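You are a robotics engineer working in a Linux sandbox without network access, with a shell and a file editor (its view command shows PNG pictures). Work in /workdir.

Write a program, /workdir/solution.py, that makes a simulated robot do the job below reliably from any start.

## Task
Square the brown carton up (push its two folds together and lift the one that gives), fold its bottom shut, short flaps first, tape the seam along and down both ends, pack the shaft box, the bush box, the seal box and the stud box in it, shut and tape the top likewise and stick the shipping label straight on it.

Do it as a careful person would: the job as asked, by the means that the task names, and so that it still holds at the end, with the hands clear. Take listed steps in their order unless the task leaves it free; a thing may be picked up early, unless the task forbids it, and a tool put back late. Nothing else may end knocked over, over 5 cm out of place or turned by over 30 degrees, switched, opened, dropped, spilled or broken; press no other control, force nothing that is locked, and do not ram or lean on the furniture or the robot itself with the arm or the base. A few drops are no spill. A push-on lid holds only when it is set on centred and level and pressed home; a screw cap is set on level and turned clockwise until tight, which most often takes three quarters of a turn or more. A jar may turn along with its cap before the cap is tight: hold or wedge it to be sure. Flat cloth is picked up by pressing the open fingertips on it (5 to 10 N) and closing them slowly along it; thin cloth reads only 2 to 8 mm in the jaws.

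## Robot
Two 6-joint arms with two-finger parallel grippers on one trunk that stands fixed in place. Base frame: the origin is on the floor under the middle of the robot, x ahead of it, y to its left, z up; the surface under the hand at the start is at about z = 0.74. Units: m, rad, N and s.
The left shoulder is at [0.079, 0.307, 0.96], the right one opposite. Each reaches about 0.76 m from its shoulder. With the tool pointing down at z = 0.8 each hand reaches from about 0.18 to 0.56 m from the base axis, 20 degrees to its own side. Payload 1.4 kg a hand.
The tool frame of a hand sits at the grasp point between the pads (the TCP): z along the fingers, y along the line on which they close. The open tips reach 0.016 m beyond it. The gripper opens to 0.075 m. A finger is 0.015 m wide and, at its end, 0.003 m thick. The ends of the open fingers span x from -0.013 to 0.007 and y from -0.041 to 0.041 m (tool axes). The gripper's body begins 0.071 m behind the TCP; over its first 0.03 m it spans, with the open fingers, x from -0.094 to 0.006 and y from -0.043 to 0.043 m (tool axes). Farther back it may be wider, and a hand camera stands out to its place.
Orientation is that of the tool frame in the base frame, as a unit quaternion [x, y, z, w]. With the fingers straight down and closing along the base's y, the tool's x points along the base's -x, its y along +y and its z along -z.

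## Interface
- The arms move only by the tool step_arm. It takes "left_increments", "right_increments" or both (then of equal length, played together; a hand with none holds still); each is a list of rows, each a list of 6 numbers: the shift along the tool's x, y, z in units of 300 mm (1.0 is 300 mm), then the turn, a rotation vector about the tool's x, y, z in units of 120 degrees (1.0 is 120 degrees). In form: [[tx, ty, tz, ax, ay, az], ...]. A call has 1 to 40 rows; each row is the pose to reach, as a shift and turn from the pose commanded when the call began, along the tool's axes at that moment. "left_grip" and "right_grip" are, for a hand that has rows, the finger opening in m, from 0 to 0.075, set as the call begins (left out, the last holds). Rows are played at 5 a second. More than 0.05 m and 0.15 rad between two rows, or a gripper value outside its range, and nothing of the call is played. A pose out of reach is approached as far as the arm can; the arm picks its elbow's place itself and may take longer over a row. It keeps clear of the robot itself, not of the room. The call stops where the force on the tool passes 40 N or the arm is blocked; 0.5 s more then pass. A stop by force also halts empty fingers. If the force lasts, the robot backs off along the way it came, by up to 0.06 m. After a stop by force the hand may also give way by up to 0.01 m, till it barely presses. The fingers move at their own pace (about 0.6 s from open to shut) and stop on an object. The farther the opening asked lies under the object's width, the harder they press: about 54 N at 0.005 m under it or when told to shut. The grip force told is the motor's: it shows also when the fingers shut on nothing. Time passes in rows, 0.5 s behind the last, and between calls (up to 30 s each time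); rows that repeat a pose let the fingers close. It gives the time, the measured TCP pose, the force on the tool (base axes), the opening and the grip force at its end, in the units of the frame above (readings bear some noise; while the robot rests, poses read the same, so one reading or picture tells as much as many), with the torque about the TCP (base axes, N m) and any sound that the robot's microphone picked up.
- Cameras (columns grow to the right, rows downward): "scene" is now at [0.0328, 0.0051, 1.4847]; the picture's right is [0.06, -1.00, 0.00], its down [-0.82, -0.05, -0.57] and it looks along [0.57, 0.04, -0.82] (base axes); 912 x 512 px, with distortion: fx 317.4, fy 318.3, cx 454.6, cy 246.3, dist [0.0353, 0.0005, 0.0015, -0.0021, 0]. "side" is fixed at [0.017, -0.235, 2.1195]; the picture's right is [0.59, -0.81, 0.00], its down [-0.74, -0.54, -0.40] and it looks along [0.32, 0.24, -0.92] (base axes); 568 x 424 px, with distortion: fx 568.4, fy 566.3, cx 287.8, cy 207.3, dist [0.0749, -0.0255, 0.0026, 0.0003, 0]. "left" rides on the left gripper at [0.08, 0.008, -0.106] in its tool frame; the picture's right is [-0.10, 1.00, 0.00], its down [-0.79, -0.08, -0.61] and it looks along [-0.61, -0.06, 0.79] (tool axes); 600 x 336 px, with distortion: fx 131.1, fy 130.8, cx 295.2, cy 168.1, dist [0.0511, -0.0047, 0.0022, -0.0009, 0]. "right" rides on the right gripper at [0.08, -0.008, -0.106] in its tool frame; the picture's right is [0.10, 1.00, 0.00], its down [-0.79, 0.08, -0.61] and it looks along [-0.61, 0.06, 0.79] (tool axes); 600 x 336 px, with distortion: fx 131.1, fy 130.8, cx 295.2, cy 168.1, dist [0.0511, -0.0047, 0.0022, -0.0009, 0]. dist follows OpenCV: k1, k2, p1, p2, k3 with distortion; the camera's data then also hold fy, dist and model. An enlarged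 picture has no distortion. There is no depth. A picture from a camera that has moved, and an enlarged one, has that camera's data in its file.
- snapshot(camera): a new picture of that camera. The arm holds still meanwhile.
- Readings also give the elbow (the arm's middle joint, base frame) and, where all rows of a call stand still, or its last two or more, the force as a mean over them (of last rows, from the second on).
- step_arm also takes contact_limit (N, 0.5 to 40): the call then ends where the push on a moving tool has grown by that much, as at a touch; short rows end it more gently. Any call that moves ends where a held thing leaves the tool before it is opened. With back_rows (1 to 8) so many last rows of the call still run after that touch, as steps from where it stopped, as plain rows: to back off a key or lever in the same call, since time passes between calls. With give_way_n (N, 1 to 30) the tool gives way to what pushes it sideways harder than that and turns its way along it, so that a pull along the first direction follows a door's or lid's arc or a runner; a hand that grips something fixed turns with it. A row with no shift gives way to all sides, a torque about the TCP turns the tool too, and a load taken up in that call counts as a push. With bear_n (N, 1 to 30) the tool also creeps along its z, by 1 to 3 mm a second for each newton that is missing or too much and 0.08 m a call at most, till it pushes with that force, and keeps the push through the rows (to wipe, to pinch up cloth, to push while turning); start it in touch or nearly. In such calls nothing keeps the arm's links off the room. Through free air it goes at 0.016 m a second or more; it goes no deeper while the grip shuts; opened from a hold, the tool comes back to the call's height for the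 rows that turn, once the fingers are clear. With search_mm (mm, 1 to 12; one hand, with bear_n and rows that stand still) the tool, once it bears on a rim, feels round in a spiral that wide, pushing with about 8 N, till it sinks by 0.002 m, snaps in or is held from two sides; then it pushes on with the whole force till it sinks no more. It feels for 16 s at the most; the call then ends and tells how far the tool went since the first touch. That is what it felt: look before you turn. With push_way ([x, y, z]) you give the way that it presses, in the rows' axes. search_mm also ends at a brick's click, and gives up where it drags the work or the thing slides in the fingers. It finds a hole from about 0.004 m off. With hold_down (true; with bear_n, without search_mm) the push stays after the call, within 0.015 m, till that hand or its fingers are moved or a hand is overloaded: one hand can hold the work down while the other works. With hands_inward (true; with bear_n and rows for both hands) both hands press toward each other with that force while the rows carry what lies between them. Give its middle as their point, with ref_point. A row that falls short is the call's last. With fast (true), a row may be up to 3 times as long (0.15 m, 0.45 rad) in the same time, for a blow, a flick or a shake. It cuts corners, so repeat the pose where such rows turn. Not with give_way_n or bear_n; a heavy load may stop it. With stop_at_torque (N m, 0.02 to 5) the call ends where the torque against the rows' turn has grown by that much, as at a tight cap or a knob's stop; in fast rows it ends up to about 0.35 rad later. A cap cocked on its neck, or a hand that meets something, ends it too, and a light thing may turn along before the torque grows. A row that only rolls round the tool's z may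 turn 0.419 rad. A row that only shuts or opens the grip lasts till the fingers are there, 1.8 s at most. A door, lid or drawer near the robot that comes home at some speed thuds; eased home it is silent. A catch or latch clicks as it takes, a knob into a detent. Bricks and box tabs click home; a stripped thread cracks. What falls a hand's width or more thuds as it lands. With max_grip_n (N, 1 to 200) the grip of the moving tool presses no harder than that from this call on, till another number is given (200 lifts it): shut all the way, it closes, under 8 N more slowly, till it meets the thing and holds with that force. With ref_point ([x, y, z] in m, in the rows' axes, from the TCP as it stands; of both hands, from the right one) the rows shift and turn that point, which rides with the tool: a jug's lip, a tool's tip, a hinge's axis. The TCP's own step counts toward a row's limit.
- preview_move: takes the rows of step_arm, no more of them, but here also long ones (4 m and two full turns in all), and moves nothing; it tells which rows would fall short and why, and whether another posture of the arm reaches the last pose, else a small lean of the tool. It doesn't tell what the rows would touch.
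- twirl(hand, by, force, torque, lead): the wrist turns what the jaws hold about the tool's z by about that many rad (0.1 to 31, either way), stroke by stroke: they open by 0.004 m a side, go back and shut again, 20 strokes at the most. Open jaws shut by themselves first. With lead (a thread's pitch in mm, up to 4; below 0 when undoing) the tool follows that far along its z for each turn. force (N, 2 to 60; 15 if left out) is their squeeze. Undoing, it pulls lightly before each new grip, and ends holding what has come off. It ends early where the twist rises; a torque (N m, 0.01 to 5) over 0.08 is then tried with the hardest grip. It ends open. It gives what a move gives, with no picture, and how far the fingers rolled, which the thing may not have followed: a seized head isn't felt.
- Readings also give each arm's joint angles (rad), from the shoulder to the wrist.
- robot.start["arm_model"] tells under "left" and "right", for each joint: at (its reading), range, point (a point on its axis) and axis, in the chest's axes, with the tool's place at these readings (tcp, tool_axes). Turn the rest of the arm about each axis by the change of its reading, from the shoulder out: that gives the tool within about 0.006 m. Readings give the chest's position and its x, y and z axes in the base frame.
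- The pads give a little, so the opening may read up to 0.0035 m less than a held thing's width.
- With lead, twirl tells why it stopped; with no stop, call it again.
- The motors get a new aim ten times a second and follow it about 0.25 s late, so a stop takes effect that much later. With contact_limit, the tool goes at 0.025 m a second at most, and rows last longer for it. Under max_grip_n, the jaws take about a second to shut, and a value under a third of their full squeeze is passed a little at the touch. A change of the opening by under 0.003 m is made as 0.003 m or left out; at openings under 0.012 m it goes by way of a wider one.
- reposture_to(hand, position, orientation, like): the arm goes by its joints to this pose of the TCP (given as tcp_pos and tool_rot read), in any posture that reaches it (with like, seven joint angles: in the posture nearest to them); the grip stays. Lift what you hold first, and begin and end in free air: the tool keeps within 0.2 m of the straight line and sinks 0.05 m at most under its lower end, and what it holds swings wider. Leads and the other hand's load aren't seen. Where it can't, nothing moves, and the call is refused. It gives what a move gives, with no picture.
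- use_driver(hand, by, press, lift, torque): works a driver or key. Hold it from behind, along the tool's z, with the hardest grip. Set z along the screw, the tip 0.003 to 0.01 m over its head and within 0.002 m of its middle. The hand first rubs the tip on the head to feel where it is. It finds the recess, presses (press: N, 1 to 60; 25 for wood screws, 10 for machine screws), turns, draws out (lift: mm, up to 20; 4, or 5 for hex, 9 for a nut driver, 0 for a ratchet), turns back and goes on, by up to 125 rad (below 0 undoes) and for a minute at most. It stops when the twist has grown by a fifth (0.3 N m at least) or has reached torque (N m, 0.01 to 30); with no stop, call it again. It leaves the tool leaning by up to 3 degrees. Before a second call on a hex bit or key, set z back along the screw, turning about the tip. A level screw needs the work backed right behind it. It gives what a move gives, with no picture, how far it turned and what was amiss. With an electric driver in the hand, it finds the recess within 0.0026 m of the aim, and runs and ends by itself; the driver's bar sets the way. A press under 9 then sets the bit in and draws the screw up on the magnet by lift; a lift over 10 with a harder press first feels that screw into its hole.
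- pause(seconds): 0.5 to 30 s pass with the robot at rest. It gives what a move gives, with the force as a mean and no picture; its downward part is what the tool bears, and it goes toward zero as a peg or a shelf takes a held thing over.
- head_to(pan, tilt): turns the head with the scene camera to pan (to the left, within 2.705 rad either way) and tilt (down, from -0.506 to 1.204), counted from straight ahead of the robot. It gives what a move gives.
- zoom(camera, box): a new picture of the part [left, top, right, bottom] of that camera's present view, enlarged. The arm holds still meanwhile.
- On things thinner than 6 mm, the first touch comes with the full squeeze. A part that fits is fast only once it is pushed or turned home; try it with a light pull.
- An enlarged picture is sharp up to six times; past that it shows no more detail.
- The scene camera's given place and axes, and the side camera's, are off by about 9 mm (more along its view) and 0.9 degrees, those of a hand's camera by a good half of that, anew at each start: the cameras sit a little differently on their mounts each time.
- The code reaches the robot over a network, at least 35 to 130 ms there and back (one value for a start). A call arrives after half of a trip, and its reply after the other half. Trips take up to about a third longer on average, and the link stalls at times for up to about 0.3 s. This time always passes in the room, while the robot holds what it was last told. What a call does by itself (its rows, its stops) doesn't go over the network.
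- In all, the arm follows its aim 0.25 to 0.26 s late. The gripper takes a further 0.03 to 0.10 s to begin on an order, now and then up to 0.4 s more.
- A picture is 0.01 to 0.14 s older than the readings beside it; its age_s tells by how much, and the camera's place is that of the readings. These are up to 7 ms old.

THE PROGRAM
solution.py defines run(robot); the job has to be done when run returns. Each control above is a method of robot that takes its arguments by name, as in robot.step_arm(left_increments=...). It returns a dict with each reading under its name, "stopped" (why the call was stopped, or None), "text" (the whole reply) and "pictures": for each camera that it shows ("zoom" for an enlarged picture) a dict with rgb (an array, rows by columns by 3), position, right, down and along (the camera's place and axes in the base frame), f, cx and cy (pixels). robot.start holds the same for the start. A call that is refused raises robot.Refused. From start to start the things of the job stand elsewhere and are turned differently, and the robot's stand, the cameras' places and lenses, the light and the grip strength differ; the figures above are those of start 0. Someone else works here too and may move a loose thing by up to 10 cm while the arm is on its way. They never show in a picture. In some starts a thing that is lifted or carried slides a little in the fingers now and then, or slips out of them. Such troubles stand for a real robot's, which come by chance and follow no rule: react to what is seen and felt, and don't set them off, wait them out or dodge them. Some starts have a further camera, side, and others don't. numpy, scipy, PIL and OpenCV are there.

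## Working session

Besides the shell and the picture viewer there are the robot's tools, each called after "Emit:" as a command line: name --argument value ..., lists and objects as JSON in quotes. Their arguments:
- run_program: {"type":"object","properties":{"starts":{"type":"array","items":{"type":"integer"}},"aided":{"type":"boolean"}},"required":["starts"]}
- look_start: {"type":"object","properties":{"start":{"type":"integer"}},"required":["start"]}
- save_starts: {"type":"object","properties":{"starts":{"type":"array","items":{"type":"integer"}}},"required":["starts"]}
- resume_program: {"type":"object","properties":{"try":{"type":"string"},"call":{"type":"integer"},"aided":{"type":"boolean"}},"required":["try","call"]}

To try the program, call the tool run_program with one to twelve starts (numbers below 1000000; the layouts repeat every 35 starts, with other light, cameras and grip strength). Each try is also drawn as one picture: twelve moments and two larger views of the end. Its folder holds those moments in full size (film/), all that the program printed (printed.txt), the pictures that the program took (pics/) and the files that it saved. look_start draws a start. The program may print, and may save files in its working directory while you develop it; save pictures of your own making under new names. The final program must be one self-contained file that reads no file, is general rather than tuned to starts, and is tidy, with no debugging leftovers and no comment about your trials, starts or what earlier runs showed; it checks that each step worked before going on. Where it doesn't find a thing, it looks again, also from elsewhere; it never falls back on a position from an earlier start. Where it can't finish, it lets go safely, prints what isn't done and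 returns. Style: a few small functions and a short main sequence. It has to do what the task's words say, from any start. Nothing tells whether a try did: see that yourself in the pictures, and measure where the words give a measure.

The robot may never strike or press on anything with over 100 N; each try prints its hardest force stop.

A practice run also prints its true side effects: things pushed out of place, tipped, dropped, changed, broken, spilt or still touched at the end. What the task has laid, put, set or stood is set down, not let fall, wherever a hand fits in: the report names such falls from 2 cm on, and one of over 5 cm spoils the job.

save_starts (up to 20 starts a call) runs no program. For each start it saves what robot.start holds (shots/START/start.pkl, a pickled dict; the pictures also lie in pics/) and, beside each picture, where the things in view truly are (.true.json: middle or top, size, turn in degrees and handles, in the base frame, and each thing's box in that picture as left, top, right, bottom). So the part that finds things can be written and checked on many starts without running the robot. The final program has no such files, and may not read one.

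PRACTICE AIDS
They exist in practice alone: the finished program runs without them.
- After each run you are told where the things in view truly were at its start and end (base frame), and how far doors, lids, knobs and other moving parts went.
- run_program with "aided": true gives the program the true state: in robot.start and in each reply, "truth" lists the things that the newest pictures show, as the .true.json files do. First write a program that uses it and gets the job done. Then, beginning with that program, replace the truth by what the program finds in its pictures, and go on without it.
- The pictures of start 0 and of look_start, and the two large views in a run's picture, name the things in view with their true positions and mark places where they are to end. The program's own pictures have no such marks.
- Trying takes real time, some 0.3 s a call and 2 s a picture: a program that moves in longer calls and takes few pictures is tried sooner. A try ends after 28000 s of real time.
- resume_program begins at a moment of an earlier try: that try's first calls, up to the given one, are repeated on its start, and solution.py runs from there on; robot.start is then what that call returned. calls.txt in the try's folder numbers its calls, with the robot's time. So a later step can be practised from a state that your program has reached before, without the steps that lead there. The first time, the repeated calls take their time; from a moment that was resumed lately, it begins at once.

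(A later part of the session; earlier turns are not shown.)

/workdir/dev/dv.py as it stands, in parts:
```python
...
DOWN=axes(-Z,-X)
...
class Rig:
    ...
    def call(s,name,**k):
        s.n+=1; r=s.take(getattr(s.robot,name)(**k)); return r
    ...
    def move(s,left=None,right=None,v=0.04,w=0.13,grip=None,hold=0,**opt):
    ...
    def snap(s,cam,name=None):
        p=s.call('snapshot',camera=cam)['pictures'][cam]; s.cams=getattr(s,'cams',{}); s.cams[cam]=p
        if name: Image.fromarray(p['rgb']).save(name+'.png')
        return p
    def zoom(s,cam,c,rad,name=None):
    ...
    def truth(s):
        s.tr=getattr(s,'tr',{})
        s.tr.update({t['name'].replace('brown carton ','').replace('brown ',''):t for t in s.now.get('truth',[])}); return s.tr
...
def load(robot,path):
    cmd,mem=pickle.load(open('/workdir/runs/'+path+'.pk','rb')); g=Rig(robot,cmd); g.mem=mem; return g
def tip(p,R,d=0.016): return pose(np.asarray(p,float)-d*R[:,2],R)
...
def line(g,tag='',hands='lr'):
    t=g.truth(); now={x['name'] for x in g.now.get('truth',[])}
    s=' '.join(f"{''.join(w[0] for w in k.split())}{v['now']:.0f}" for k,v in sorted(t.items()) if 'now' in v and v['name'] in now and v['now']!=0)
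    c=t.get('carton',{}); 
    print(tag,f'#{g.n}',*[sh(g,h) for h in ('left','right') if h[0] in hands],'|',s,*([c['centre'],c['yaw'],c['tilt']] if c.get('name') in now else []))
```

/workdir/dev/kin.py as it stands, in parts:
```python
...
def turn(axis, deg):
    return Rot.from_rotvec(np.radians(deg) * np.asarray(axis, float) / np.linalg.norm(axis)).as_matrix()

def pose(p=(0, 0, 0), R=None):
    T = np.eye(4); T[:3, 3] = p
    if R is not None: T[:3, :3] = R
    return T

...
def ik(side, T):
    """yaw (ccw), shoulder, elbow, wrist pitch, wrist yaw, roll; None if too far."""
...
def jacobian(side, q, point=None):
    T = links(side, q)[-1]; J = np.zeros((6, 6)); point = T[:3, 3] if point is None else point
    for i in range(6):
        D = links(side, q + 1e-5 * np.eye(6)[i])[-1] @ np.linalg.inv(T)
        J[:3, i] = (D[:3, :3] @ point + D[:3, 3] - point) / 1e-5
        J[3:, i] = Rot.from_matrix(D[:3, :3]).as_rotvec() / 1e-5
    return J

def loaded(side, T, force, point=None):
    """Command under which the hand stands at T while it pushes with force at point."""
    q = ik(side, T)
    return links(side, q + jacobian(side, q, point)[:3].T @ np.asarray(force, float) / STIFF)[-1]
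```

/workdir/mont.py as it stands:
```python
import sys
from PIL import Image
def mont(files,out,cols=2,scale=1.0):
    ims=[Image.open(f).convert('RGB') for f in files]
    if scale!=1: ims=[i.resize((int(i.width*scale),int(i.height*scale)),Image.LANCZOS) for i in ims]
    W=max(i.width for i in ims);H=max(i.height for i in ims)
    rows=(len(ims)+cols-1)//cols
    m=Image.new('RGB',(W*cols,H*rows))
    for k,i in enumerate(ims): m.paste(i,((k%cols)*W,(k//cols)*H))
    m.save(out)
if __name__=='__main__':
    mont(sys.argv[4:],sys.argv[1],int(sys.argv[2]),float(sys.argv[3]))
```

Emit:
run_program --starts '[31]' --aided true

```text
start 31: the program ran to its end; ended at 24 s after 15 calls; force stops 0; side effects: spares carton right is still touched; spares carton left is still touched; picture: runs/007_start31/film.png
truly, at the start (base frame, m): brown carton middle [0.357, 0.168, 0.742], turned -90.0 degrees; shaft box middle [0.648, 0.315, 0.765], turned 13.0 degrees; brown carton inside top [0.313, 0.167, 0.828], turned -90.0 degrees; bush box middle [0.5, 0.406, 0.757], turned 10.0 degrees; seal box middle [0.57, 0.203, 0.753], turned 54.0 degrees; stud box middle [0.367, 0.39, 0.754], turned -4.0 degrees; shipping label middle [0.3, -0.462, 0.815], turned -118.0 degrees; brown carton back bottom flap middle [0.265, -0.003, 0.752], turned to 0.0 degrees (shut 90.0, open 0.0); brown carton back wall middle [0.359, -0.002, 0.752], turned to 178.0 degrees (shut 90.0, open 0.0); brown carton left bottom flap middle [0.267, 0.202, 0.749], turned to 0.0 degrees (shut 90.0, open 0.0); brown carton left wall middle [0.357, 0.203, 0.749], turned to 2.0 degrees (shut 90.0, open 0.0); brown carton back top flap middle [0.452, -0.001, 0.752], turned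 to 0.0 degrees (shut 90.0, open 0.0); brown carton front bottom flap middle [0.264, 0.167, 0.742], turned to 0.0 degrees (shut 90.0, open 0.0); brown carton left top flap middle [0.447, 0.204, 0.749], turned to 0.0 degrees (shut 90.0, open 0.0); brown carton front top flap middle [0.451, 0.168, 0.742], turned to 0.0 degrees (shut 90.0, open 0.0); red tape gun middle [0.48, -0.273, 0.769], turned 5.0 degrees
truly, at the end (base frame, m): brown carton middle [0.381, 0.245, 0.772], turned -79.0 degrees; shaft box middle [0.648, 0.315, 0.765], turned 13.0 degrees; brown carton inside top [0.333, 0.258, 0.856], turned -79.0 degrees; bush box middle [0.5, 0.407, 0.757], turned 9.0 degrees; seal box middle [0.57, 0.203, 0.753], turned 54.0 degrees; stud box middle [0.367, 0.391, 0.754], turned -3.0 degrees; shipping label middle [0.3, -0.462, 0.815], turned -118.0 degrees; brown carton left wall middle [0.375, 0.28, 0.77], turned to 2.2 degrees (shut 90.0, open 0.0); brown carton right wall middle [0.418, 0.051, 0.826], turned to 2.2 degrees (shut 90.0, open 0.0); brown carton left top flap middle [0.463, 0.297, 0.77], turned to 0.0 degrees (shut 90.0, open 0.0); brown carton left bottom flap middle [0.286, 0.263, 0.77], turned to 0.0 degrees (shut 90.0, open 0.0); brown carton right bottom flap middle [0.33, 0.034, 0.826], turned to -0.0 degrees (shut 90.0, open 0.0); brown carton back wall middle [0.411, 0.086, 0.824], turned to 177.8 degrees (shut 90.0, open 0.0); brown carton front top flap middle [0.473, 0.262, 0.772], turned to 0.0 degrees (shut 90.0, open 0.0); brown carton front bottom flap middle [0.289, 0.227, 0.772], turned to 0.0 degrees (shut 90.0, open 0.0); brown carton back bottom flap middle [0.319, 0.069, 0.824], turned to 0.0 degrees (shut 90.0, open 0.0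)
truly, parts that move: brown carton back bottom flap turns from 90 (shut) to 0 (open) degrees: 0 at the start, 0 to 0 on the way, 0 at the end; brown carton back wall turns from 90 (shut) to 0 (open) degrees: 178 at the start, 177.8 to 178 on the way, 177.8 at the end; brown carton left bottom flap turns from 90 (shut) to 0 (open) degrees: 0 at the start, 0 to 0 on the way, 0 at the end; brown carton left wall turns from 90 (shut) to 0 (open) degrees: 2 at the start, 2 to 2.2 on the way, 2.2 at the end; brown carton back top flap turns from 90 (shut) to 0 (open) degrees: 0 at the start, 0 to 0 on the way, 0 at the end; brown carton front bottom flap turns from 90 (shut) to 0 (open) degrees: 0 at the start, 0 to 0 on the way, 0 at the end; brown carton left top flap turns from 90 (shut) to 0 (open) degrees: 0 at the start, 0 to 0 on the way, 0 at the end; brown carton front top flap turns from 90 (shut) to 0 (open) degrees: 0 at the start, 0 to 0 on the way, 0 at the end
down #4 L(357,310,758) d(0,2,2) r(0,0,-0) F(-2,1,0) o0 R(358,-139,758) d(1,-0,2) r(-0,-0,-0) F(-0,-0,1) o0 | bw178 lw2 [0.357, 0.168, 0.742] -90.0 0
SAVE s0 4
f3 #5 L(354,293,756) d(0,7,2) r(1,0,0) F(-2,2,2) o0 R(360,-120,758) d(-2,-9,-1) r(-2,0,-0) F(-2,-4,1) o0 | bw178 lw2 [0.357, 0.167, 0.742] -89.0 0
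f10 #6 L(354,291,757) d(6,33,-7) r(8,-2,-0) F(-4,9,1) o0 R(360,-118,759) d(-10,-44,-11) r(-10,2,-1) F(-2,-10,0) o0 | bw178 lw2 [0.358, 0.167, 0.742] -89.0 0
f17 #7 L(354,289,757) d(13,57,-18) r(14,-4,-1) F(1,16,4) o0 R(362,-115,759) d(-15,-77,-26) r(-18,3,-2) F(2,-14,1) o0 | bw178 lw2 [0.358, 0.167, 0.742] -89.0 0
f24 #8 L(354,288,757) d(20,80,-31) r(21,-7,-2) F(1,22,2) o0 R(362,-113,760) d(-16,-109,-45) r(-26,4,-4) F(2,-21,-1) o0 | bw178 lw2 [0.358, 0.167, 0.742] -89.0 0
f30 #9 L(354,286,758) d(25,98,-44) r(26,-9,-4) F(-2,27,1) o0 R(364,-112,760) d(-14,-134,-64) r(-32,4,-6) F(-1,-27,-0) o0 | bw178 lw2 [0.358, 0.167, 0.742] -89.0 0
  STOP 10 stopped in row 3 (left hand): the arm was blocked; the commanded pose is now the measured one []
f35 #10 L(357,305,755) d(0,0,0) r(0,0,0) F(2,1,1) o0 R(356,-128,759) d(0,0,0) r(0,0,0) F(-0,-0,2) o0 | bw178 lw2 [0.358, 0.168, 0.742] -89.0 0
z0.01 #12 L(360,359,755) d(3,54,0) r(12,-0,2) F(-1,18,7) o0 R(423,-36,821) d(48,-78,-33) r(-13,-4,-13) F(7,-22,2) o0 | bw178 lw2 [0.38, 0.241, 0.758] -80.0 8
z0.02 #13 L(360,359,755) d(3,55,0) r(12,-0,2) F(-2,19,6) o0 R(424,-34,833) d(51,-75,-30) r(-12,-4,-14) F(5,-22,2) o0 | bw178 lw2 [0.381, 0.242, 0.762] -80.0 10
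z0.04 #14 L(359,360,755) d(2,55,0) r(12,-0,2) F(-1,17,4) o0 R(425,-26,866) d(55,-67,-16) r(-9,-6,-13) F(5,-20,2) o0 | bw178 lw2 [0.381, 0.245, 0.772] -79.0 15
```

```bash
cd /workdir/runs/007_start31; python3 ../../mont.py ../../v/a.png 2 0.8 a2.png c.png; cd ../../dev; python3 - <<'E'
from dv import *
rows=[]
for run in ('007_start31',):
  for cmd,r in pickle.load(open(f'../runs/{run}/log.pk','rb')):
    for h in ('left','right'):
        T=pose(r[h+'_tcp_pos'],Rot.from_quat(r[h+'_tool_rot']).as_matrix())
        q=ik(h,T); qc=ik(h,cmd[h]); J=jacobian(h,q)
        tau=J.T@np.r_[r[h+'_ft_force'],r[h+'_ft_torque']]
        print(h[0],'dq',(q-qc).round(3),'tau',tau.round(2))
E
```

```text
l dq [ 0.003 -0.005 -0.     0.005  0.007  0.003] tau [ 0.06 -0.12  0.75  0.9   0.11 -0.07]
r dq [ 0.001 -0.013  0.005 -0.001 -0.005  0.007] tau [ 0.06 -0.52 -0.31  0.11  0.04  0.08]
l dq [ 0.003 -0.007 -0.009  0.013  0.007  0.002] tau [-0.43  0.13  1.29  1.08 -0.24 -0.17]
r dq [ 0.    -0.009 -0.003  0.005 -0.004  0.006] tau [ 0.31 -0.67 -0.88 -0.33  0.19  0.15]
l dq [ 0.001 -0.006 -0.004  0.012  0.008  0.003] tau [ 0.34  0.26  0.6   0.4   0.25 -0.01]
r dq [-0.001 -0.005 -0.003  0.006 -0.005  0.003] tau [-0.05 -0.12  0.08  0.17  0.    0.04]
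l dq [ 0.014 -0.005 -0.005  0.012  0.017  0.009] tau [ 0.46 -0.2   0.32  0.35  0.22  0.15]
r dq [-0.01  -0.005  0.01   0.011 -0.023 -0.008] tau [-0.75  0.34  1.24  0.86 -0.32 -0.17]
l dq [ 0.035 -0.008 -0.011 -0.013  0.131  0.034] tau [2.42 0.01 0.75 0.5  1.41 0.45]
r dq [-0.034  0.002  0.026  0.081 -0.131 -0.038] tau [-2.52  1.21  2.57  1.49 -1.27 -0.47]
l dq [ 0.06  -0.016 -0.01  -0.048  0.244  0.061] tau [ 4.67 -1.72 -1.97 -0.66  2.43  0.69]
r dq [-0.057  0.013  0.034  0.157 -0.243 -0.07 ] tau [-4.73  0.49  1.61  1.12 -2.31 -0.65]
l dq [ 0.083 -0.016 -0.019 -0.071  0.359  0.094] tau [ 6.26 -1.46 -1.96 -0.84  3.4   0.92]
r dq [-0.081  0.02   0.051  0.227 -0.351 -0.1  ] tau [-6.75  1.74  3.2   1.79 -3.35 -0.99]
l dq [ 0.103 -0.018 -0.026 -0.089  0.456  0.124] tau [ 7.79 -0.85 -1.1  -0.53  4.43  1.09]
r dq [-0.104  0.026  0.064  0.284 -0.44  -0.128] tau [-8.    2.61  5.14  2.99 -4.08 -1.2 ]
l dq [ 0.061 -0.013 -0.015 -0.009  0.206  0.013] tau [ 5.7  -2.59 -2.1  -0.36  2.9   0.46]
r dq [-0.129 -0.015  0.047  0.034 -0.257 -0.024] tau [-9.72 -0.16  0.67  0.67 -3.3  -0.88]
l dq [ 0.061 -0.013 -0.014 -0.01   0.21   0.013] tau [ 5.9  -2.25 -1.82 -0.37  3.17  0.58]
r dq [-0.13  -0.021  0.055  0.009 -0.246 -0.015] tau [-9.32 -0.17  1.23  1.01 -3.11 -0.89]
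l dq [ 0.061 -0.015 -0.013 -0.011  0.214  0.015] tau [ 5.56 -1.8  -1.69 -0.46  2.9   0.47]
r dq [-0.131 -0.041  0.055 -0.025 -0.202 -0.009] tau [-8.6  -0.58  0.69  0.71 -2.69 -0.74]
```

View /workdir/v/a.png

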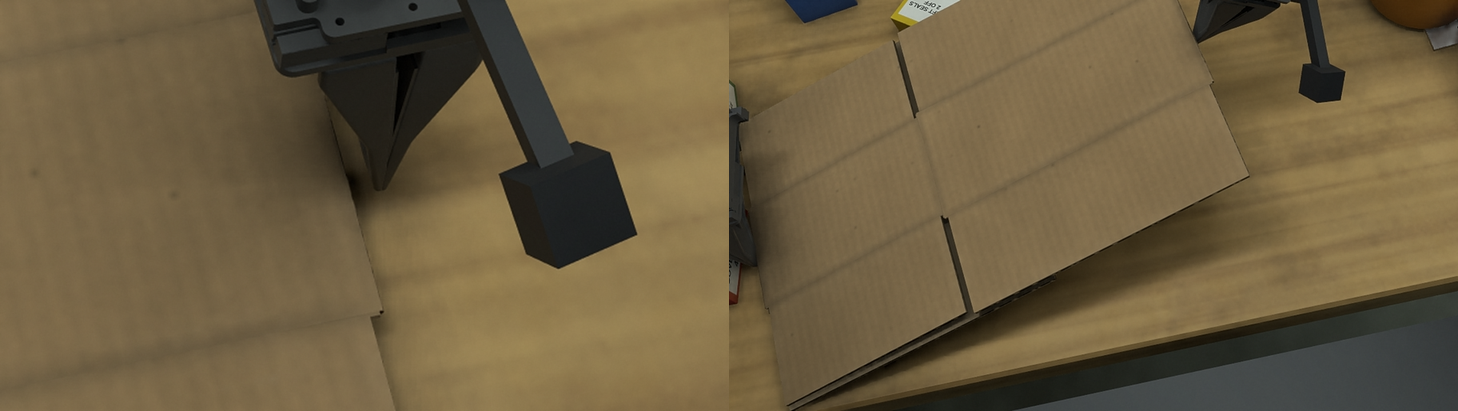

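```bash
cd /workdir/dev; sed -i "s/{v\['now'\]:.0f}\" for k,v in sorted(t.items()) if 'now' in v and v\['name'\] in now and v\['now'\]!=0/{v['now']:g}\" for k,v in sorted(t.items()) if 'now' in v and v['name'] in now and v['now']!=0/" dv.py
cat > ../solution.py <<'E'
import sys; sys.path.insert(0,'/workdir/dev')
from dv import *
def run(robot):
    g=Rig(robot); c=np.array([0.357,0.168,0.74]); g.move(left=tip(c+[0,0.135,0.12],DOWN),right=tip(c+[0,-0.305,0.12],DOWN),grip={'left':0,'right':0}); g.snap('scene')
    for tl,tr,zr in ((20,15,0.0),(0,0,0),(45,45,0.004),(45,60,0.009),(10,30,0.002),(40,-5,0)):
        t=g.truth(); c=np.array(t['left wall']['centre']); c[2]=0.74; c[1]-=0.035
        RL=turn(X,-tl)@DOWN; RR=turn(X,tr)@DOWN
        L=c+[0,0.137,0]; Rr=c+[0,-0.307,zr]
        g.move(left=[tip(L+0.03*Z,RL),tip(L,RL)],right=[tip(Rr+0.03*Z,RR),tip(Rr,RR)],v=0.01)
        L=L-0.016*Y; Rr=Rr+0.016*Y
        g.move(left=tip(L,RL),right=tip(Rr,RR),v=0.005)
        f=22; out=[]
        for z in (0,0.01,0.025,0.025,0.0):
            g.move(left=loaded('left',tip(L,RL),-f*Y-2*Z,L),right=loaded('right',tip(Rr+z*Z,RR),f*Y+f*z/0.41*-Z+(z>0)*Z,Rr+z*Z),v=0.01,w=0.05,hold=3)
            out.append((g.truth()['left wall']['now'],g.truth()['carton']['tilt']))
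            if z==0.025 and len(out)==4: line(g,f'{tl} {tr}')
            if out[-1][0]>6: break
        print(out)
        if out[-1][0]>6: line(g); break
        g.move(left=[tip(L,RL),tip(L+0.015*Y,RL),tip(L+0.015*Y+0.03*Z,RL)],right=[tip(Rr,RR),tip(Rr-0.015*Y,RR),tip(Rr-0.015*Y+0.03*Z,RR)],v=0.01,w=0.05)
    g.zoom('scene',c-0.08*Y,0.18,'c')
E
```

```text
(no output)
```

Emit:
run_program --starts '[31]' --aided true

```text
start 31: the program ran to its end; ended at 48 s after 24 calls; force stops 0; side effects: spares carton is still touched; spares carton back is still touched; spares carton left is still touched; picture: runs/008_start31/film.png
truly, at the start (base frame, m): brown carton middle [0.357, 0.168, 0.742], turned -90.0 degrees; shaft box middle [0.648, 0.315, 0.765], turned 13.0 degrees; brown carton inside top [0.313, 0.167, 0.828], turned -90.0 degrees; bush box middle [0.5, 0.406, 0.757], turned 10.0 degrees; seal box middle [0.57, 0.203, 0.753], turned 54.0 degrees; stud box middle [0.367, 0.39, 0.754], turned -4.0 degrees; shipping label middle [0.3, -0.462, 0.815], turned -118.0 degrees; brown carton back bottom flap middle [0.265, -0.003, 0.752], turned to 0.0 degrees (shut 90.0, open 0.0); brown carton back wall middle [0.359, -0.002, 0.752], turned to 178.0 degrees (shut 90.0, open 0.0); brown carton left bottom flap middle [0.267, 0.202, 0.749], turned to 0.0 degrees (shut 90.0, open 0.0); brown carton left wall middle [0.357, 0.203, 0.749], turned to 2.0 degrees (shut 90.0, open 0.0); brown carton back top flap middle [0.452, -0.001, 0.752], turned to 0.0 degrees (shut 90.0, open 0.0); brown carton front bottom flap middle [0.264, 0.167, 0.742], turned to 0.0 degrees (shut 90.0, open 0.0); brown carton left top flap middle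 [0.447, 0.204, 0.749], turned to 0.0 degrees (shut 90.0, open 0.0); brown carton front top flap middle [0.451, 0.168, 0.742], turned to 0.0 degrees (shut 90.0, open 0.0); red tape gun middle [0.48, -0.273, 0.769], turned 5.0 degrees
truly, at the end (base frame, m): brown carton middle [0.36, 0.164, 0.742], turned -89.0 degrees; shaft box middle [0.648, 0.315, 0.765], turned 13.0 degrees; brown carton inside top [0.315, 0.163, 0.828], turned -89.0 degrees; bush box middle [0.5, 0.406, 0.757], turned 10.0 degrees; seal box middle [0.57, 0.203, 0.753], turned 54.0 degrees; stud box middle [0.367, 0.39, 0.754], turned -4.0 degrees; shipping label middle [0.3, -0.462, 0.815], turned -118.0 degrees; brown carton left wall middle [0.359, 0.201, 0.762], turned to 11.0 degrees (shut 90.0, open 0.0); brown carton right wall middle [0.363, -0.04, 0.758], turned to 11.0 degrees (shut 90.0, open 0.0); brown carton left top flap middle [0.449, 0.202, 0.762], turned to 0.0 degrees (shut 90.0, open 0.0); brown carton back wall middle [0.363, -0.003, 0.778], turned to 169.0 degrees (shut 90.0, open 0.0); brown carton right bottom flap middle [0.274, -0.042, 0.758], turned to -0.0 degrees (shut 90.0, open 0.0); brown carton left bottom flap middle [0.269, 0.199, 0.762], turned to 0.0 degrees (shut 90.0, open 0.0); brown carton front top flap middle [0.454, 0.165, 0.742], turned to 0.1 degrees (shut 90.0, open 0.0); brown carton back bottom flap middle [0.269, -0.005, 0.778], turned to 0.0 degrees (shut 90.0, open 0.0); brown carton back top flap middle [0.457, -0.001, 0.778], turned to 0.0 degrees (shut 90.0, open 0.0)
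truly, parts that move: brown carton back bottom flap turns from 90 (shut) to 0 (open) degrees: 0 at the start, 0 to 0 on the way, 0 at the end; brown carton back wall turns from 90 (shut) to 0 (open) degrees: 178 at the start, 169 to 178 on the way, 169 at the end; brown carton left bottom flap turns from 90 (shut) to 0 (open) degrees: 0 at the start, 0 to 0 on the way, 0 at the end; brown carton left wall turns from 90 (shut) to 0 (open) degrees: 2 at the start, 2 to 11 on the way, 11 at the end; brown carton back top flap turns from 90 (shut) to 0 (open) degrees: 0 at the start, 0 to 0 on the way, 0 at the end; brown carton front bottom flap turns from 90 (shut) to 0 (open) degrees: 0 at the start, 0 to 0 on the way, 0 at the end; brown carton left top flap turns from 90 (shut) to 0 (open) degrees: 0 at the start, 0 to 0 on the way, 0 at the end; brown carton front top flap turns from 90 (shut) to 0 (open) degrees: 0 at the start, 0 to 0.1 on the way, 0.1 at the end
20 15 #8 L(355,287,757) d(18,74,-27) r(19,-5,-2) F(-1,19,2) o0 R(360,-118,780) d(-9,-86,-46) r(-22,2,-4) F(1,-20,-2) o0 | bw178 ftf0.1 lw2 [0.359, 0.166, 0.748] -89.0 3
[(2.0, 0), (2.0, 1), (2.0, 3), (2.0, 3), (2.0, 0)]
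0 0 #16 L(357,281,757) d(2,87,-12) r(21,-1,-1) F(1,21,2) o0 R(364,-114,779) d(-16,-107,-40) r(-24,4,-2) F(1,-21,1) o0 | bw178 ftf0.1 lw2 [0.358, 0.165, 0.747] -89.0 3
[(2.0, 0), (2.0, 1), (2.0, 3), (2.0, 3), (2.0, 0)]
[(2.0, 0), (4.8, 0), (11.0, 0)]
 #23 L(358,291,753) d(17,57,-34) r(15,-8,-3) F(2,18,0) o0 R(360,-128,787) d(11,-42,-33) r(-12,-1,-5) F(-0,-18,0) o0 | bw169 ftf0.1 lw11 [0.36, 0.164, 0.742] -89.0 0
```

```bash
cd /workdir/dev; cat >> dv.py <<'E'
def resume(robot,run,n):
    st=pickle.load(open(f'/workdir/runs/{run}/states.pk','rb')); cmd,mem,now=st[n]
    g=Rig(robot,dict(cmd)); g.now={**now,**g.now}; g.mem=mem; g.n=n; g.states={k:v for k,v in st.items() if k<=n}; return g
_call=Rig.call
def _keep(s):
    s.states=getattr(s,'states',{}); s.states[s.n]=(dict(s.cmd),pickle.loads(pickle.dumps(getattr(s,'mem',{}))),{a:b for a,b in s.now.items() if a not in('text','pictures','truth')}); pickle.dump(s.states,open('states.pk','wb'))
def _c(s,name,**k):
    _keep(s); return _call(s,name,**k)
Rig.call=_c; Rig.end=_keep
E
cat > ../solution.py <<'E'
import sys; sys.path.insert(0,'/workdir/dev')
from dv import *
def run(robot):
    cmd,now=pickle.load(open('/workdir/runs/008_start31/log.pk','rb'))[-1]
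    g=Rig(robot,cmd); g.n=23; g.mem={}
    c=np.array([0.36,0.164,0.74]); hinge=c-0.12*Y+0.004*Z
    RL=turn(X,-45)@DOWN; RR=turn(X,45)@DOWN; L=c+0.12*Y
    g.zoom('scene',hinge-0.17*Y+0.03*Z,0.04,'a'); g.zoom('scene',L,0.04,'b')
    for a,f in ((16,14),(22,10),(30,7),(45,4),(60,3),(75,2),(90,2)):
        p=hinge+0.166*np.array([0,-np.cos(np.radians(a)),np.sin(np.radians(a))])
        g.move(left=loaded('left',tip(L,RL),-f*Y-3*Z,L),right=loaded('right',tip(p,RR),f*Y+1*Z,p),v=0.008,w=0.04); line(g,f'a{a}')
    g.zoom('scene',c+0.08*Z,0.18,'c')
    for d in (0.02,0.04,0.06):
        g.move(right=tip(p-d*Y,RR),v=0.005); line(g,f'back{d}')
    g.call('pause',seconds=3); line(g)
    for d in (0.03,0.06,0.09):
        q=p+d*Y-0.03*Z-d*d*3*Z
        g.move(right=[tip(p-0.06*Y-0.03*Z,RR),tip(q,RR)],v=0.01); line(g,f'over{d}')
        g.move(right=tip(p-0.08*Y-0.03*Z,RR),v=0.01); line(g,'rel')
    g.zoom('scene',c+0.08*Z,0.18,'d'); g.end()
E
```

```text
(no output)
```

Emit:
resume_program --try "008_start31" --call 23 --aided true

```text
start 31: the program ran to its end; ended at 89 s after 22 calls; force stops 0; side effects: spares carton right is still touched; spares carton back is still touched; picture: runs/009_start31/film.png
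truly, at the start (base frame, m): brown carton middle [0.357, 0.168, 0.742], turned -90.0 degrees; shaft box middle [0.648, 0.315, 0.765], turned 13.0 degrees; brown carton inside top [0.313, 0.167, 0.828], turned -90.0 degrees; bush box middle [0.5, 0.406, 0.757], turned 10.0 degrees; seal box middle [0.57, 0.203, 0.753], turned 54.0 degrees; stud box middle [0.367, 0.39, 0.754], turned -4.0 degrees; shipping label middle [0.3, -0.462, 0.815], turned -118.0 degrees; brown carton back bottom flap middle [0.265, -0.003, 0.752], turned to 0.0 degrees (shut 90.0, open 0.0); brown carton back wall middle [0.359, -0.002, 0.752], turned to 178.0 degrees (shut 90.0, open 0.0); brown carton left bottom flap middle [0.267, 0.202, 0.749], turned to 0.0 degrees (shut 90.0, open 0.0); brown carton left wall middle [0.357, 0.203, 0.749], turned to 2.0 degrees (shut 90.0, open 0.0); brown carton back top flap middle [0.452, -0.001, 0.752], turned to 0.0 degrees (shut 90.0, open 0.0); brown carton front bottom flap middle [0.264, 0.167, 0.742], turned to 0.0 degrees (shut 90.0, open 0.0); brown carton left top flap middle [0.447, 0.204, 0.749], turned to 0.0 degrees (shut 90.0, open 0.0); brown carton front top flap middle [0.451, 0.168, 0.742], turned to 0.0 degrees (shut 90.0, open 0.0); red tape gun middle [0.48, -0.273, 0.769], turned 5.0 degrees
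truly, at the end (base frame, m): brown carton middle [0.354, 0.012, 0.742], turned -91.0 degrees; shaft box middle [0.648, 0.315, 0.765], turned 13.0 degrees; brown carton inside top [0.31, 0.013, 0.828], turned -91.0 degrees; bush box middle [0.5, 0.406, 0.757], turned 10.0 degrees; seal box middle [0.57, 0.203, 0.753], turned 54.0 degrees; stud box middle [0.367, 0.39, 0.754], turned -4.0 degrees; shipping label middle [0.3, -0.462, 0.815], turned -118.0 degrees; brown carton right wall middle [0.353, -0.068, 0.819], turned to 118.8 degrees (shut 90.0, open 0.0); brown carton right top flap middle [0.443, -0.07, 0.819], turned to -0.0 degrees (shut 90.0, open 0.0); brown carton back wall middle [0.355, 0.095, 0.894], turned to 61.2 degrees (shut 90.0, open 0.0); brown carton right bottom flap middle [0.263, -0.067, 0.819], turned to -0.0 degrees (shut 90.0, open 0.0); brown carton left wall middle [0.357, 0.175, 0.817], turned to 118.8 degrees (shut 90.0, open 0.0); brown carton back top flap middle [0.449, 0.093, 0.895], turned to -1.1 degrees (shut 90.0, open 0.0); brown carton left top flap middle [0.446, 0.173, 0.818], turned to 1.0 degrees (shut 90.0, open 0.0); brown carton left bottom flap middle [0.267, 0.176, 0.817], turned to 0.0 degrees (shut 90.0, open 0.0); brown carton back bottom flap middle [0.262, 0.096, 0.894], turned to 0.0 degrees (shut 90.0, open 0.0)
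truly, parts that move: brown carton back bottom flap turns from 90 (shut) to 0 (open) degrees: 0 at the start, 0 to 0 on the way, 0 at the end; brown carton back wall turns from 90 (shut) to 0 (open) degrees: 178 at the start, 45 to 178 on the way, 61.2 at the end; brown carton left bottom flap turns from 90 (shut) to 0 (open) degrees: 0 at the start, 0 to 0 on the way, 0 at the end; brown carton left wall turns from 90 (shut) to 0 (open) degrees: 2 at the start, 2 to 135 on the way, 118.8 at the end; brown carton back top flap turns from 90 (shut) to 0 (open) degrees: 0 at the start, -1.6 to 0 on the way, -1.1 at the end; brown carton front bottom flap turns from 90 (shut) to 0 (open) degrees: 0 at the start, 0 to 0 on the way, 0 at the end; brown carton left top flap turns from 90 (shut) to 0 (open) degrees: 0 at the start, 0 to 4.9 on the way, 1 at the end; brown carton front top flap turns from 90 (shut) to 0 (open) degrees: 0 at the start, 0 to 0.1 on the way, 0.1 at the end
0 #29 L(359,295,751) d(5,18,-3) r(4,-2,-0) F(0,6,1) o0 R(362,-105,847) d(3,-14,-8) r(-3,-1,-1) F(-0,-7,1) o0 | bw146.9 ftf0.1 lw33.1 [0.361, 0.164, 0.742] -89.0 0
a45 #30 L(358,296,750) d(2,9,1) r(2,-0,0) F(3,8,1) o0 R(359,-80,878) d(-1,-7,-6) r(-2,0,-1) F(4,-3,-1) o0 | bw133.8 ftf0.1 lw46.2 [0.36, 0.165, 0.742] -89.0 0
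a60 #31 L(358,296,750) d(0,6,3) r(1,0,0) F(-1,2,3) o0 R(359,-46,905) d(-1,-5,-4) r(-1,0,-1) F(1,-3,-1) o0 | bw119.5 ftf0.1 lw60.5 [0.36, 0.164, 0.742] -89.0 0
a75 #32 L(358,296,750) d(-1,2,4) r(0,0,0) F(-0,0,2) o0 R(359,-8,922) d(-1,-5,-2) r(-1,0,-0) F(-3,-4,0) o0 | bw105.5 ftf0.1 lw74.5 [0.36, 0.164, 0.742] -89.0 0
a90 #33 L(358,296,750) d(-1,2,4) r(0,0,0) F(-2,1,3) o0 R(359,36,930) d(-2,-5,-0) r(-1,1,-0) F(-3,-2,0) o0 | bw90.6 ftf0.1 lw89.5 [0.36, 0.164, 0.743] -88.0 0
back0.02 #35 L(358,296,750) d(-1,2,4) r(0,0,0) F(-1,1,3) o0 R(360,16,928) d(-0,3,7) r(1,-0,0) F(0,-1,2) o0 | bw96.8 ftf0.1 lw83.2 rw83.2 [0.36, 0.164, 0.743] -88.0 0
back0.04 #36 L(358,296,750) d(-1,2,4) r(0,0,0) F(-2,1,3) o0 R(361,-6,923) d(1,2,2) r(1,0,0) F(2,-0,1) o0 | bw104.4 ftf0.1 lw75.6 rw75.6 [0.36, 0.164, 0.742] -88.0 0
back0.06 #37 L(358,296,750) d(-1,2,4) r(0,0,0) F(-1,2,2) o0 R(361,-27,918) d(1,0,-4) r(-0,0,-0) F(2,0,0) o0 | bw111.9 ftf0.1 lw68.1 rw68.1 [0.36, 0.164, 0.742] -88.0 0
 #38 L(358,296,750) d(-1,2,4) r(0,0,0) F(-1,2,2) o0 R(361,-27,918) d(1,0,-4) r(-0,0,-0) F(2,1,-1) o0 | bw112 ftf0.1 lw68 rw68 [0.36, 0.164, 0.742] -88.0 0
over0.03 #39 L(358,296,750) d(-1,3,4) r(0,0,0) F(0,-0,2) o0 R(356,76,924) d(-4,13,35) r(6,-0,3) F(-5,-2,7) o0 | bw75.9 ftf0.1 lw104.1 rw104.1 [0.36, 0.164, 0.743] -88.0 1
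rel #40 L(358,296,750) d(-1,3,4) r(0,0,0) F(-1,1,2) o0 R(364,-43,906) d(4,5,15) r(3,-1,0) F(1,-1,3) o0 | bw117.8 ftf0.1 lw62.2 rw62.2 [0.36, 0.164, 0.742] -88.0 0
over0.06 #41 L(358,296,750) d(-1,3,4) r(0,1,0) F(-1,2,1) o0 R(363,105,914) d(3,12,33) r(6,-2,1) F(-1,-1,5) o0 | btf-0.4 bw62.9 ftf0.1 ltf4.9 lw117.1 rw117.1 [0.36, 0.156, 0.745] -89.0 1
rel #42 L(358,296,750) d(-1,3,4) r(0,1,0) F(-2,1,3) o0 R(367,-42,907) d(7,5,16) r(3,-1,-0) F(1,0,1) o0 | btf-0.4 bw117.1 ftf0.1 ltf1.2 lw62.9 rw62.9 [0.36, 0.162, 0.742] -89.0 0
over0.09 #43 L(359,297,750) d(-0,3,4) r(0,1,1) F(1,1,1) o0 R(362,122,890) d(3,-1,23) r(3,0,1) F(-6,-9,5) o0 | btf-1.6 bw45 ftf0.1 ltf4.3 lw135 rw135 [0.357, 0.131, 0.748] -91.0 3
rel #44 L(359,297,750) d(-0,3,5) r(0,1,1) F(-1,1,2) o0 R(362,-36,907) d(2,12,15) r(4,-1,1) F(4,4,2) o0 | btf-1.1 bw61.2 ltf1 lw118.8 rw118.8 [0.354, 0.012, 0.742] -91.0 0
```

```bash
cd /workdir/runs/009_start31; head -3 printed.txt; python3 ../../mont.py ../../v/a.png 2 0.7 a.png b.png c.png d.png
```

```text
a16 #27 L(358,292,752) d(10,37,-15) r(8,-4,-1) F(-5,9,4) o0 R(362,-122,810) d(7,-32,-20) r(-8,-0,-4) F(2,-14,2) o0 | bw160.9 ftf0.1 lw19.1 [0.361, 0.164, 0.742] -89.0 0
a22 #28 L(359,294,752) d(8,26,-8) r(6,-3,-1) F(-0,9,1) o0 R(362,-115,828) d(5,-21,-12) r(-5,-1,-2) F(3,-11,0) o0 | bw154.6 ftf0.1 lw25.4 [0.361, 0.164, 0.742] -89.0 0
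a30 #29 L(359,295,751) d(5,18,-3) r(4,-2,-0) F(0,6,1) o0 R(362,-105,847) d(3,-14,-8) r(-3,-1,-1) F(-0,-7,1) o0 | bw146.9 ftf0.1 lw33.1 [0.361, 0.164, 0.742] -89.0 0
```

View /workdir/v/a.png

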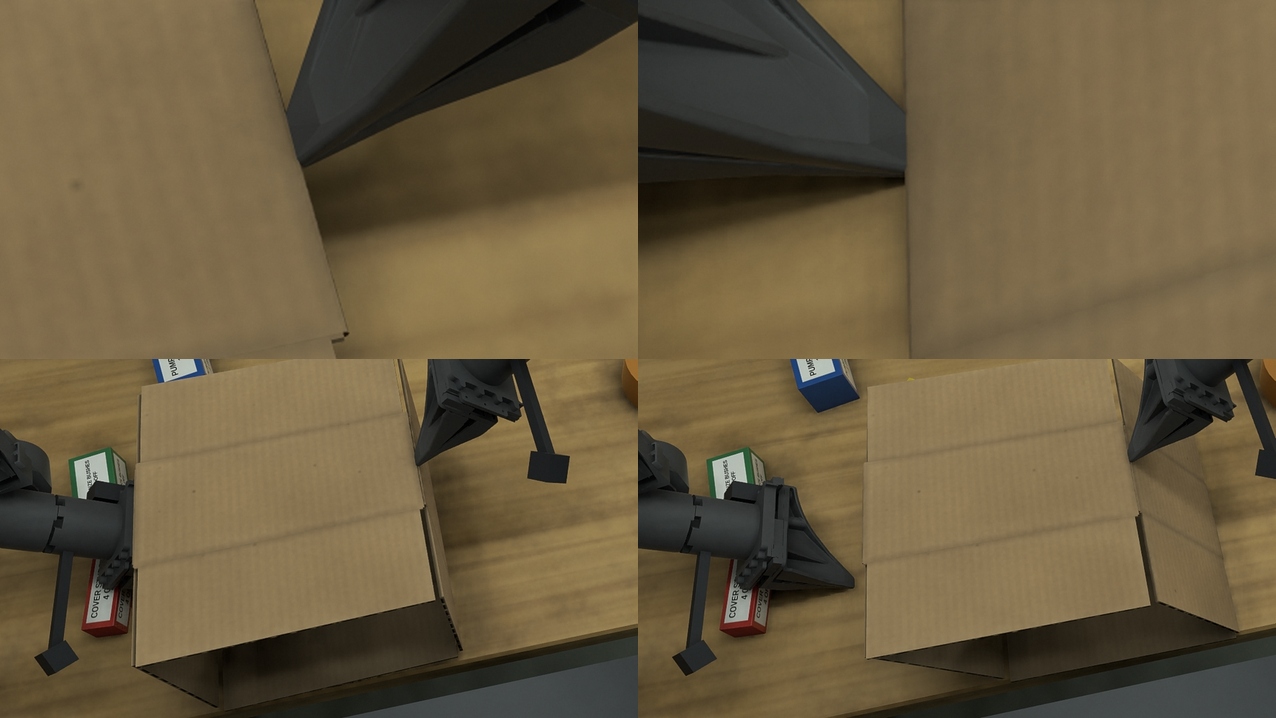

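```bash
cd /workdir/dev; cat > ../solution.py <<'E'
import sys; sys.path.insert(0,'/workdir/dev')
from dv import *
def run(robot):
    g=resume(robot,'009_start31',33); g.snap('scene'); 
    c=np.array([0.36,0.164,0.74]); hinge=c-0.12*Y+0.004*Z
    RL=turn(X,-45)@DOWN; RR=turn(X,45)@DOWN; L=c+0.12*Y
    g.move(right=g.cmd['right']@pose([0,0,-0.06]),v=0.01); line(g,'off','r'); g.call('pause',seconds=5); line(g,'5s','r')
    RR=turn(X,70)@DOWN
    def at(a,r=0.15,o=0.006): a=np.radians(a); return hinge+r*np.array([0,-np.cos(a),np.sin(a)])+o*np.array([0,-np.sin(a),-np.cos(a)])
    g.move(right=[tip(at(55,0.2),RR),tip(at(55),RR)])
    for a in (90,100,110):
        g.move(right=[tip(at(b),RR) for b in range(60,a+1,10)],v=0.01); line(g,f'push{a}','r')
        g.move(right=tip(at(70),RR),v=0.01); line(g,'rel','r')
    g.call('pause',seconds=10); line(g,'10s','r')
    g.move(left=g.cmd['left']@pose([0,0,-0.12]))
    t=g.truth(); k=t['back bottom flap']; pv=np.array(k['pivot']); print(k)
    # fold the upper bottom flap down with the right hand; left holds on top
    top=np.array(t['back wall']['centre'])
    RL=turn(X,-50)@DOWN
    g.move(left=[tip([0.36,0.42,0.97],RL),tip(top+[0,0.06,0.03],RL),loaded('left',tip(top+[0,0.06,0.002],RL),-4*Z)]); line(g,'hold')
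    RR=turn(X,40)@turn(Y,-25)@DOWN
    def fl(a,r=0.06,o=0.006): a=np.radians(a); return pv+[0,-0.05,0]+r*np.array([-np.cos(a),0,-np.sin(a)])+o*np.array([-np.sin(a),0,np.cos(a)])
    g.move(right=[tip([0.3,-0.05,0.97],RR),tip(fl(-30),RR)])
    for a in (20,45,70,90,110):
        RR=turn(Y,-a*0.35)@turn(X,40)@turn(Y,-25)@DOWN
        g.move(right=[tip(fl(b),RR) for b in list(range(max(-10,a-60),a,15))+[a]],v=0.012); line(g,f'flap{a}','r')
        g.move(right=[tip(fl(b),RR) for b in range(a-15,a-61,-15)],v=0.012); line(g,'rel','r')
    g.call('pause',seconds=10); line(g,'10s','r')
    g.zoom('scene',c+0.08*Z,0.18,'d'); g.end()
E
```

```text
(no output)
```

Emit:
resume_program --try "009_start31" --call 33 --aided true

```text
start 31: the program ran to its end; ended at 120 s after 26 calls; force stops 0; side effects: none; picture: runs/010_start31/film.png
truly, at the start (base frame, m): brown carton middle [0.357, 0.168, 0.742], turned -90.0 degrees; shaft box middle [0.648, 0.315, 0.765], turned 13.0 degrees; brown carton inside top [0.313, 0.167, 0.828], turned -90.0 degrees; bush box middle [0.5, 0.406, 0.757], turned 10.0 degrees; seal box middle [0.57, 0.203, 0.753], turned 54.0 degrees; stud box middle [0.367, 0.39, 0.754], turned -4.0 degrees; shipping label middle [0.3, -0.462, 0.815], turned -118.0 degrees; brown carton back bottom flap middle [0.265, -0.003, 0.752], turned to 0.0 degrees (shut 90.0, open 0.0); brown carton back wall middle [0.359, -0.002, 0.752], turned to 178.0 degrees (shut 90.0, open 0.0); brown carton left bottom flap middle [0.267, 0.202, 0.749], turned to 0.0 degrees (shut 90.0, open 0.0); brown carton left wall middle [0.357, 0.203, 0.749], turned to 2.0 degrees (shut 90.0, open 0.0); brown carton back top flap middle [0.452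, -0.001, 0.752], turned to 0.0 degrees (shut 90.0, open 0.0); brown carton front bottom flap middle [0.264, 0.167, 0.742], turned to 0.0 degrees (shut 90.0, open 0.0); brown carton left top flap middle [0.447, 0.204, 0.749], turned to 0.0 degrees (shut 90.0, open 0.0); brown carton front top flap middle [0.451, 0.168, 0.742], turned to 0.0 degrees (shut 90.0, open 0.0); red tape gun middle [0.48, -0.273, 0.769], turned 5.0 degrees
truly, at the end (base frame, m): brown carton middle [0.359, 0.164, 0.742], turned -89.0 degrees; shaft box middle [0.648, 0.315, 0.765], turned 13.0 degrees; brown carton inside top [0.314, 0.163, 0.828], turned -89.0 degrees; bush box middle [0.5, 0.406, 0.757], turned 10.0 degrees; seal box middle [0.57, 0.203, 0.753], turned 54.0 degrees; stud box middle [0.367, 0.39, 0.754], turned -4.0 degrees; shipping label middle [0.3, -0.462, 0.815], turned -118.0 degrees; brown carton right bottom flap middle [0.272, -0.037, 0.775], turned to -0.0 degrees (shut 90.0, open 0.0); brown carton back bottom flap middle [0.267, 0.006, 0.812], turned to 0.0 degrees (shut 90.0, open 0.0); brown carton back wall middle [0.361, 0.007, 0.812], turned to 157.1 degrees (shut 90.0, open 0.0); brown carton right top flap middle [0.452, -0.034, 0.775], turned to -0.0 degrees (shut 90.0, open 0.0); brown carton back top flap middle [0.455, 0.008, 0.812], turned to 0.0 degrees (shut 90.0, open 0.0); brown carton left wall middle [0.358, 0.206, 0.779], turned to 22.9 degrees (shut 90.0, open 0.0); brown carton left top flap middle [0.448, 0.207, 0.779], turned to 0.0 degrees (shut 90.0, open 0.0); brown carton front bottom flap middle [0.265, 0.162, 0.742], turned to 0.5 degrees (shut 90.0, open 0.0); brown carton left bottom flap middle [0.268, 0.205, 0.779], turned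 to 0.0 degrees (shut 90.0, open 0.0)
truly, parts that move: brown carton back bottom flap turns from 90 (shut) to 0 (open) degrees: 0 at the start, 0 to 0 on the way, 0 at the end; brown carton back wall turns from 90 (shut) to 0 (open) degrees: 178 at the start, 90.6 to 178 on the way, 157.1 at the end; brown carton left bottom flap turns from 90 (shut) to 0 (open) degrees: 0 at the start, 0 to 0 on the way, 0 at the end; brown carton left wall turns from 90 (shut) to 0 (open) degrees: 2 at the start, 2 to 89.5 on the way, 22.9 at the end; brown carton back top flap turns from 90 (shut) to 0 (open) degrees: 0 at the start, 0 to 0 on the way, 0 at the end; brown carton front bottom flap turns from 90 (shut) to 0 (open) degrees: 0 at the start, 0 to 0.5 on the way, 0.5 at the end; brown carton left top flap turns from 90 (shut) to 0 (open) degrees: 0 at the start, 0 to 0 on the way, 0 at the end; brown carton front top flap turns from 90 (shut) to 0 (open) degrees: 0 at the start, 0 to 0.2 on the way, 0.2 at the end
houlder); short by 0.016 m and 0.017 rad)']
hold #46 L(360,396,889) d(0,0,0) r(0,0,0) F(-1,-0,-1) o0 R(361,-27,887) d(1,1,-2) r(-0,0,-0) F(0,1,-0) o0 | bw157.1 lw22.9 rw22.9 [0.359, 0.164, 0.742] -89.0 0
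  STOP 48 None ["row 3 (row 3: the arm would meet the robot's body; short by 0.009 m and 0.0 rad)"]
flap20 #48 R(245,-54,842) d(0,0,0) r(0,0,0) F(0,-1,2) o0 | bw157.1 fbf0.5 lw22.9 rw22.9 [0.359, 0.164, 0.742] -89.0 0
  STOP 49 None ["row 1 (row 1: the arm would meet the robot's body; short by 0.009 m and 0.0 rad)"]
rel #49 R(245,-54,842) d(0,0,0) r(0,0,0) F(0,0,2) o0 | bw157.1 fbf0.5 lw22.9 rw22.9 [0.359, 0.164, 0.742] -89.0 0
  STOP 50 None ["row 1 (row 1: the arm would meet the robot's body; short by 0.003 m and 0.087 rad)"]
flap45 #50 R(245,-54,842) d(0,0,0) r(0,0,0) F(0,-1,1) o0 | bw157.1 fbf0.5 lw22.9 rw22.9 [0.359, 0.164, 0.742] -89.0 0
  STOP 51 None ["row 1 (row 1: the arm would meet the robot's body; short by 0.012 m and 0.035 rad)"]
rel #51 R(245,-54,842) d(0,0,0) r(0,0,0) F(1,-1,1) o0 | bw157.1 fbf0.5 lw22.9 rw22.9 [0.359, 0.164, 0.742] -89.0 0
  STOP 52 None ["row 1 (row 1: the arm would meet the robot's body; short by 0.009 m and 0.105 rad)"]
flap70 #52 R(245,-54,841) d(0,0,0) r(0,0,0) F(0,-1,1) o0 | bw157.1 fbf0.5 lw22.9 rw22.9 [0.359, 0.164, 0.742] -89.0 0
  STOP 53 None ["row 1 (row 1: the arm would meet the robot's body; short by 0.011 m and 0.052 rad)"]
rel #53 R(245,-54,841) d(0,0,0) r(0,0,0) F(0,0,1) o0 | bw157.1 fbf0.5 lw22.9 rw22.9 [0.359, 0.164, 0.742] -89.0 0
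  STOP 54 None ["row 1 (row 1: the arm would meet the robot's body; short by 0.009 m and 0.087 rad)"]
flap90 #54 R(245,-54,841) d(0,0,0) r(0,0,0) F(1,-1,2) o0 | bw157.1 fbf0.5 lw22.9 rw22.9 [0.359, 0.164, 0.742] -89.0 0
  STOP 55 None ["row 1 (row 1: the arm would meet the robot's body; short by 0.011 m and 0.052 rad)"]
rel #55 R(245,-54,841) d(0,0,0) r(0,0,0) F(0,-0,1) o0 | bw157.1 fbf0.5 lw22.9 rw22.9 [0.359, 0.164, 0.742] -89.0 0
  STOP 56 None ["row 1 (row 1: the arm would meet the robot's body; short by 0.011 m and 0.087 rad)"]
flap110 #56 R(245,-54,841) d(0,0,0) r(0,0,0) F(1,0,1) o0 | bw157.1 fbf0.5 lw22.9 rw22.9 [0.359, 0.164, 0.742] -89.0 0
  STOP 57 None ["row 1 (row 1: the arm would meet the robot's body; short by 0.011 m and 0.07 rad)"]
rel #57 R(245,-54,841) d(0,0,0) r(0,0,0) F(1,-1,1) o0 | bw157.1 fbf0.5 lw22.9 rw22.9 [0.359, 0.164, 0.742] -89.0 0
10s #58 R(245,-54,841) d(-0,-0,-0) r(0,0,0) F(-0,0,2) o0 | bw157.1 fbf0.5 lw22.9 rw22.9 [0.359, 0.164, 0.742] -89.0 0
```

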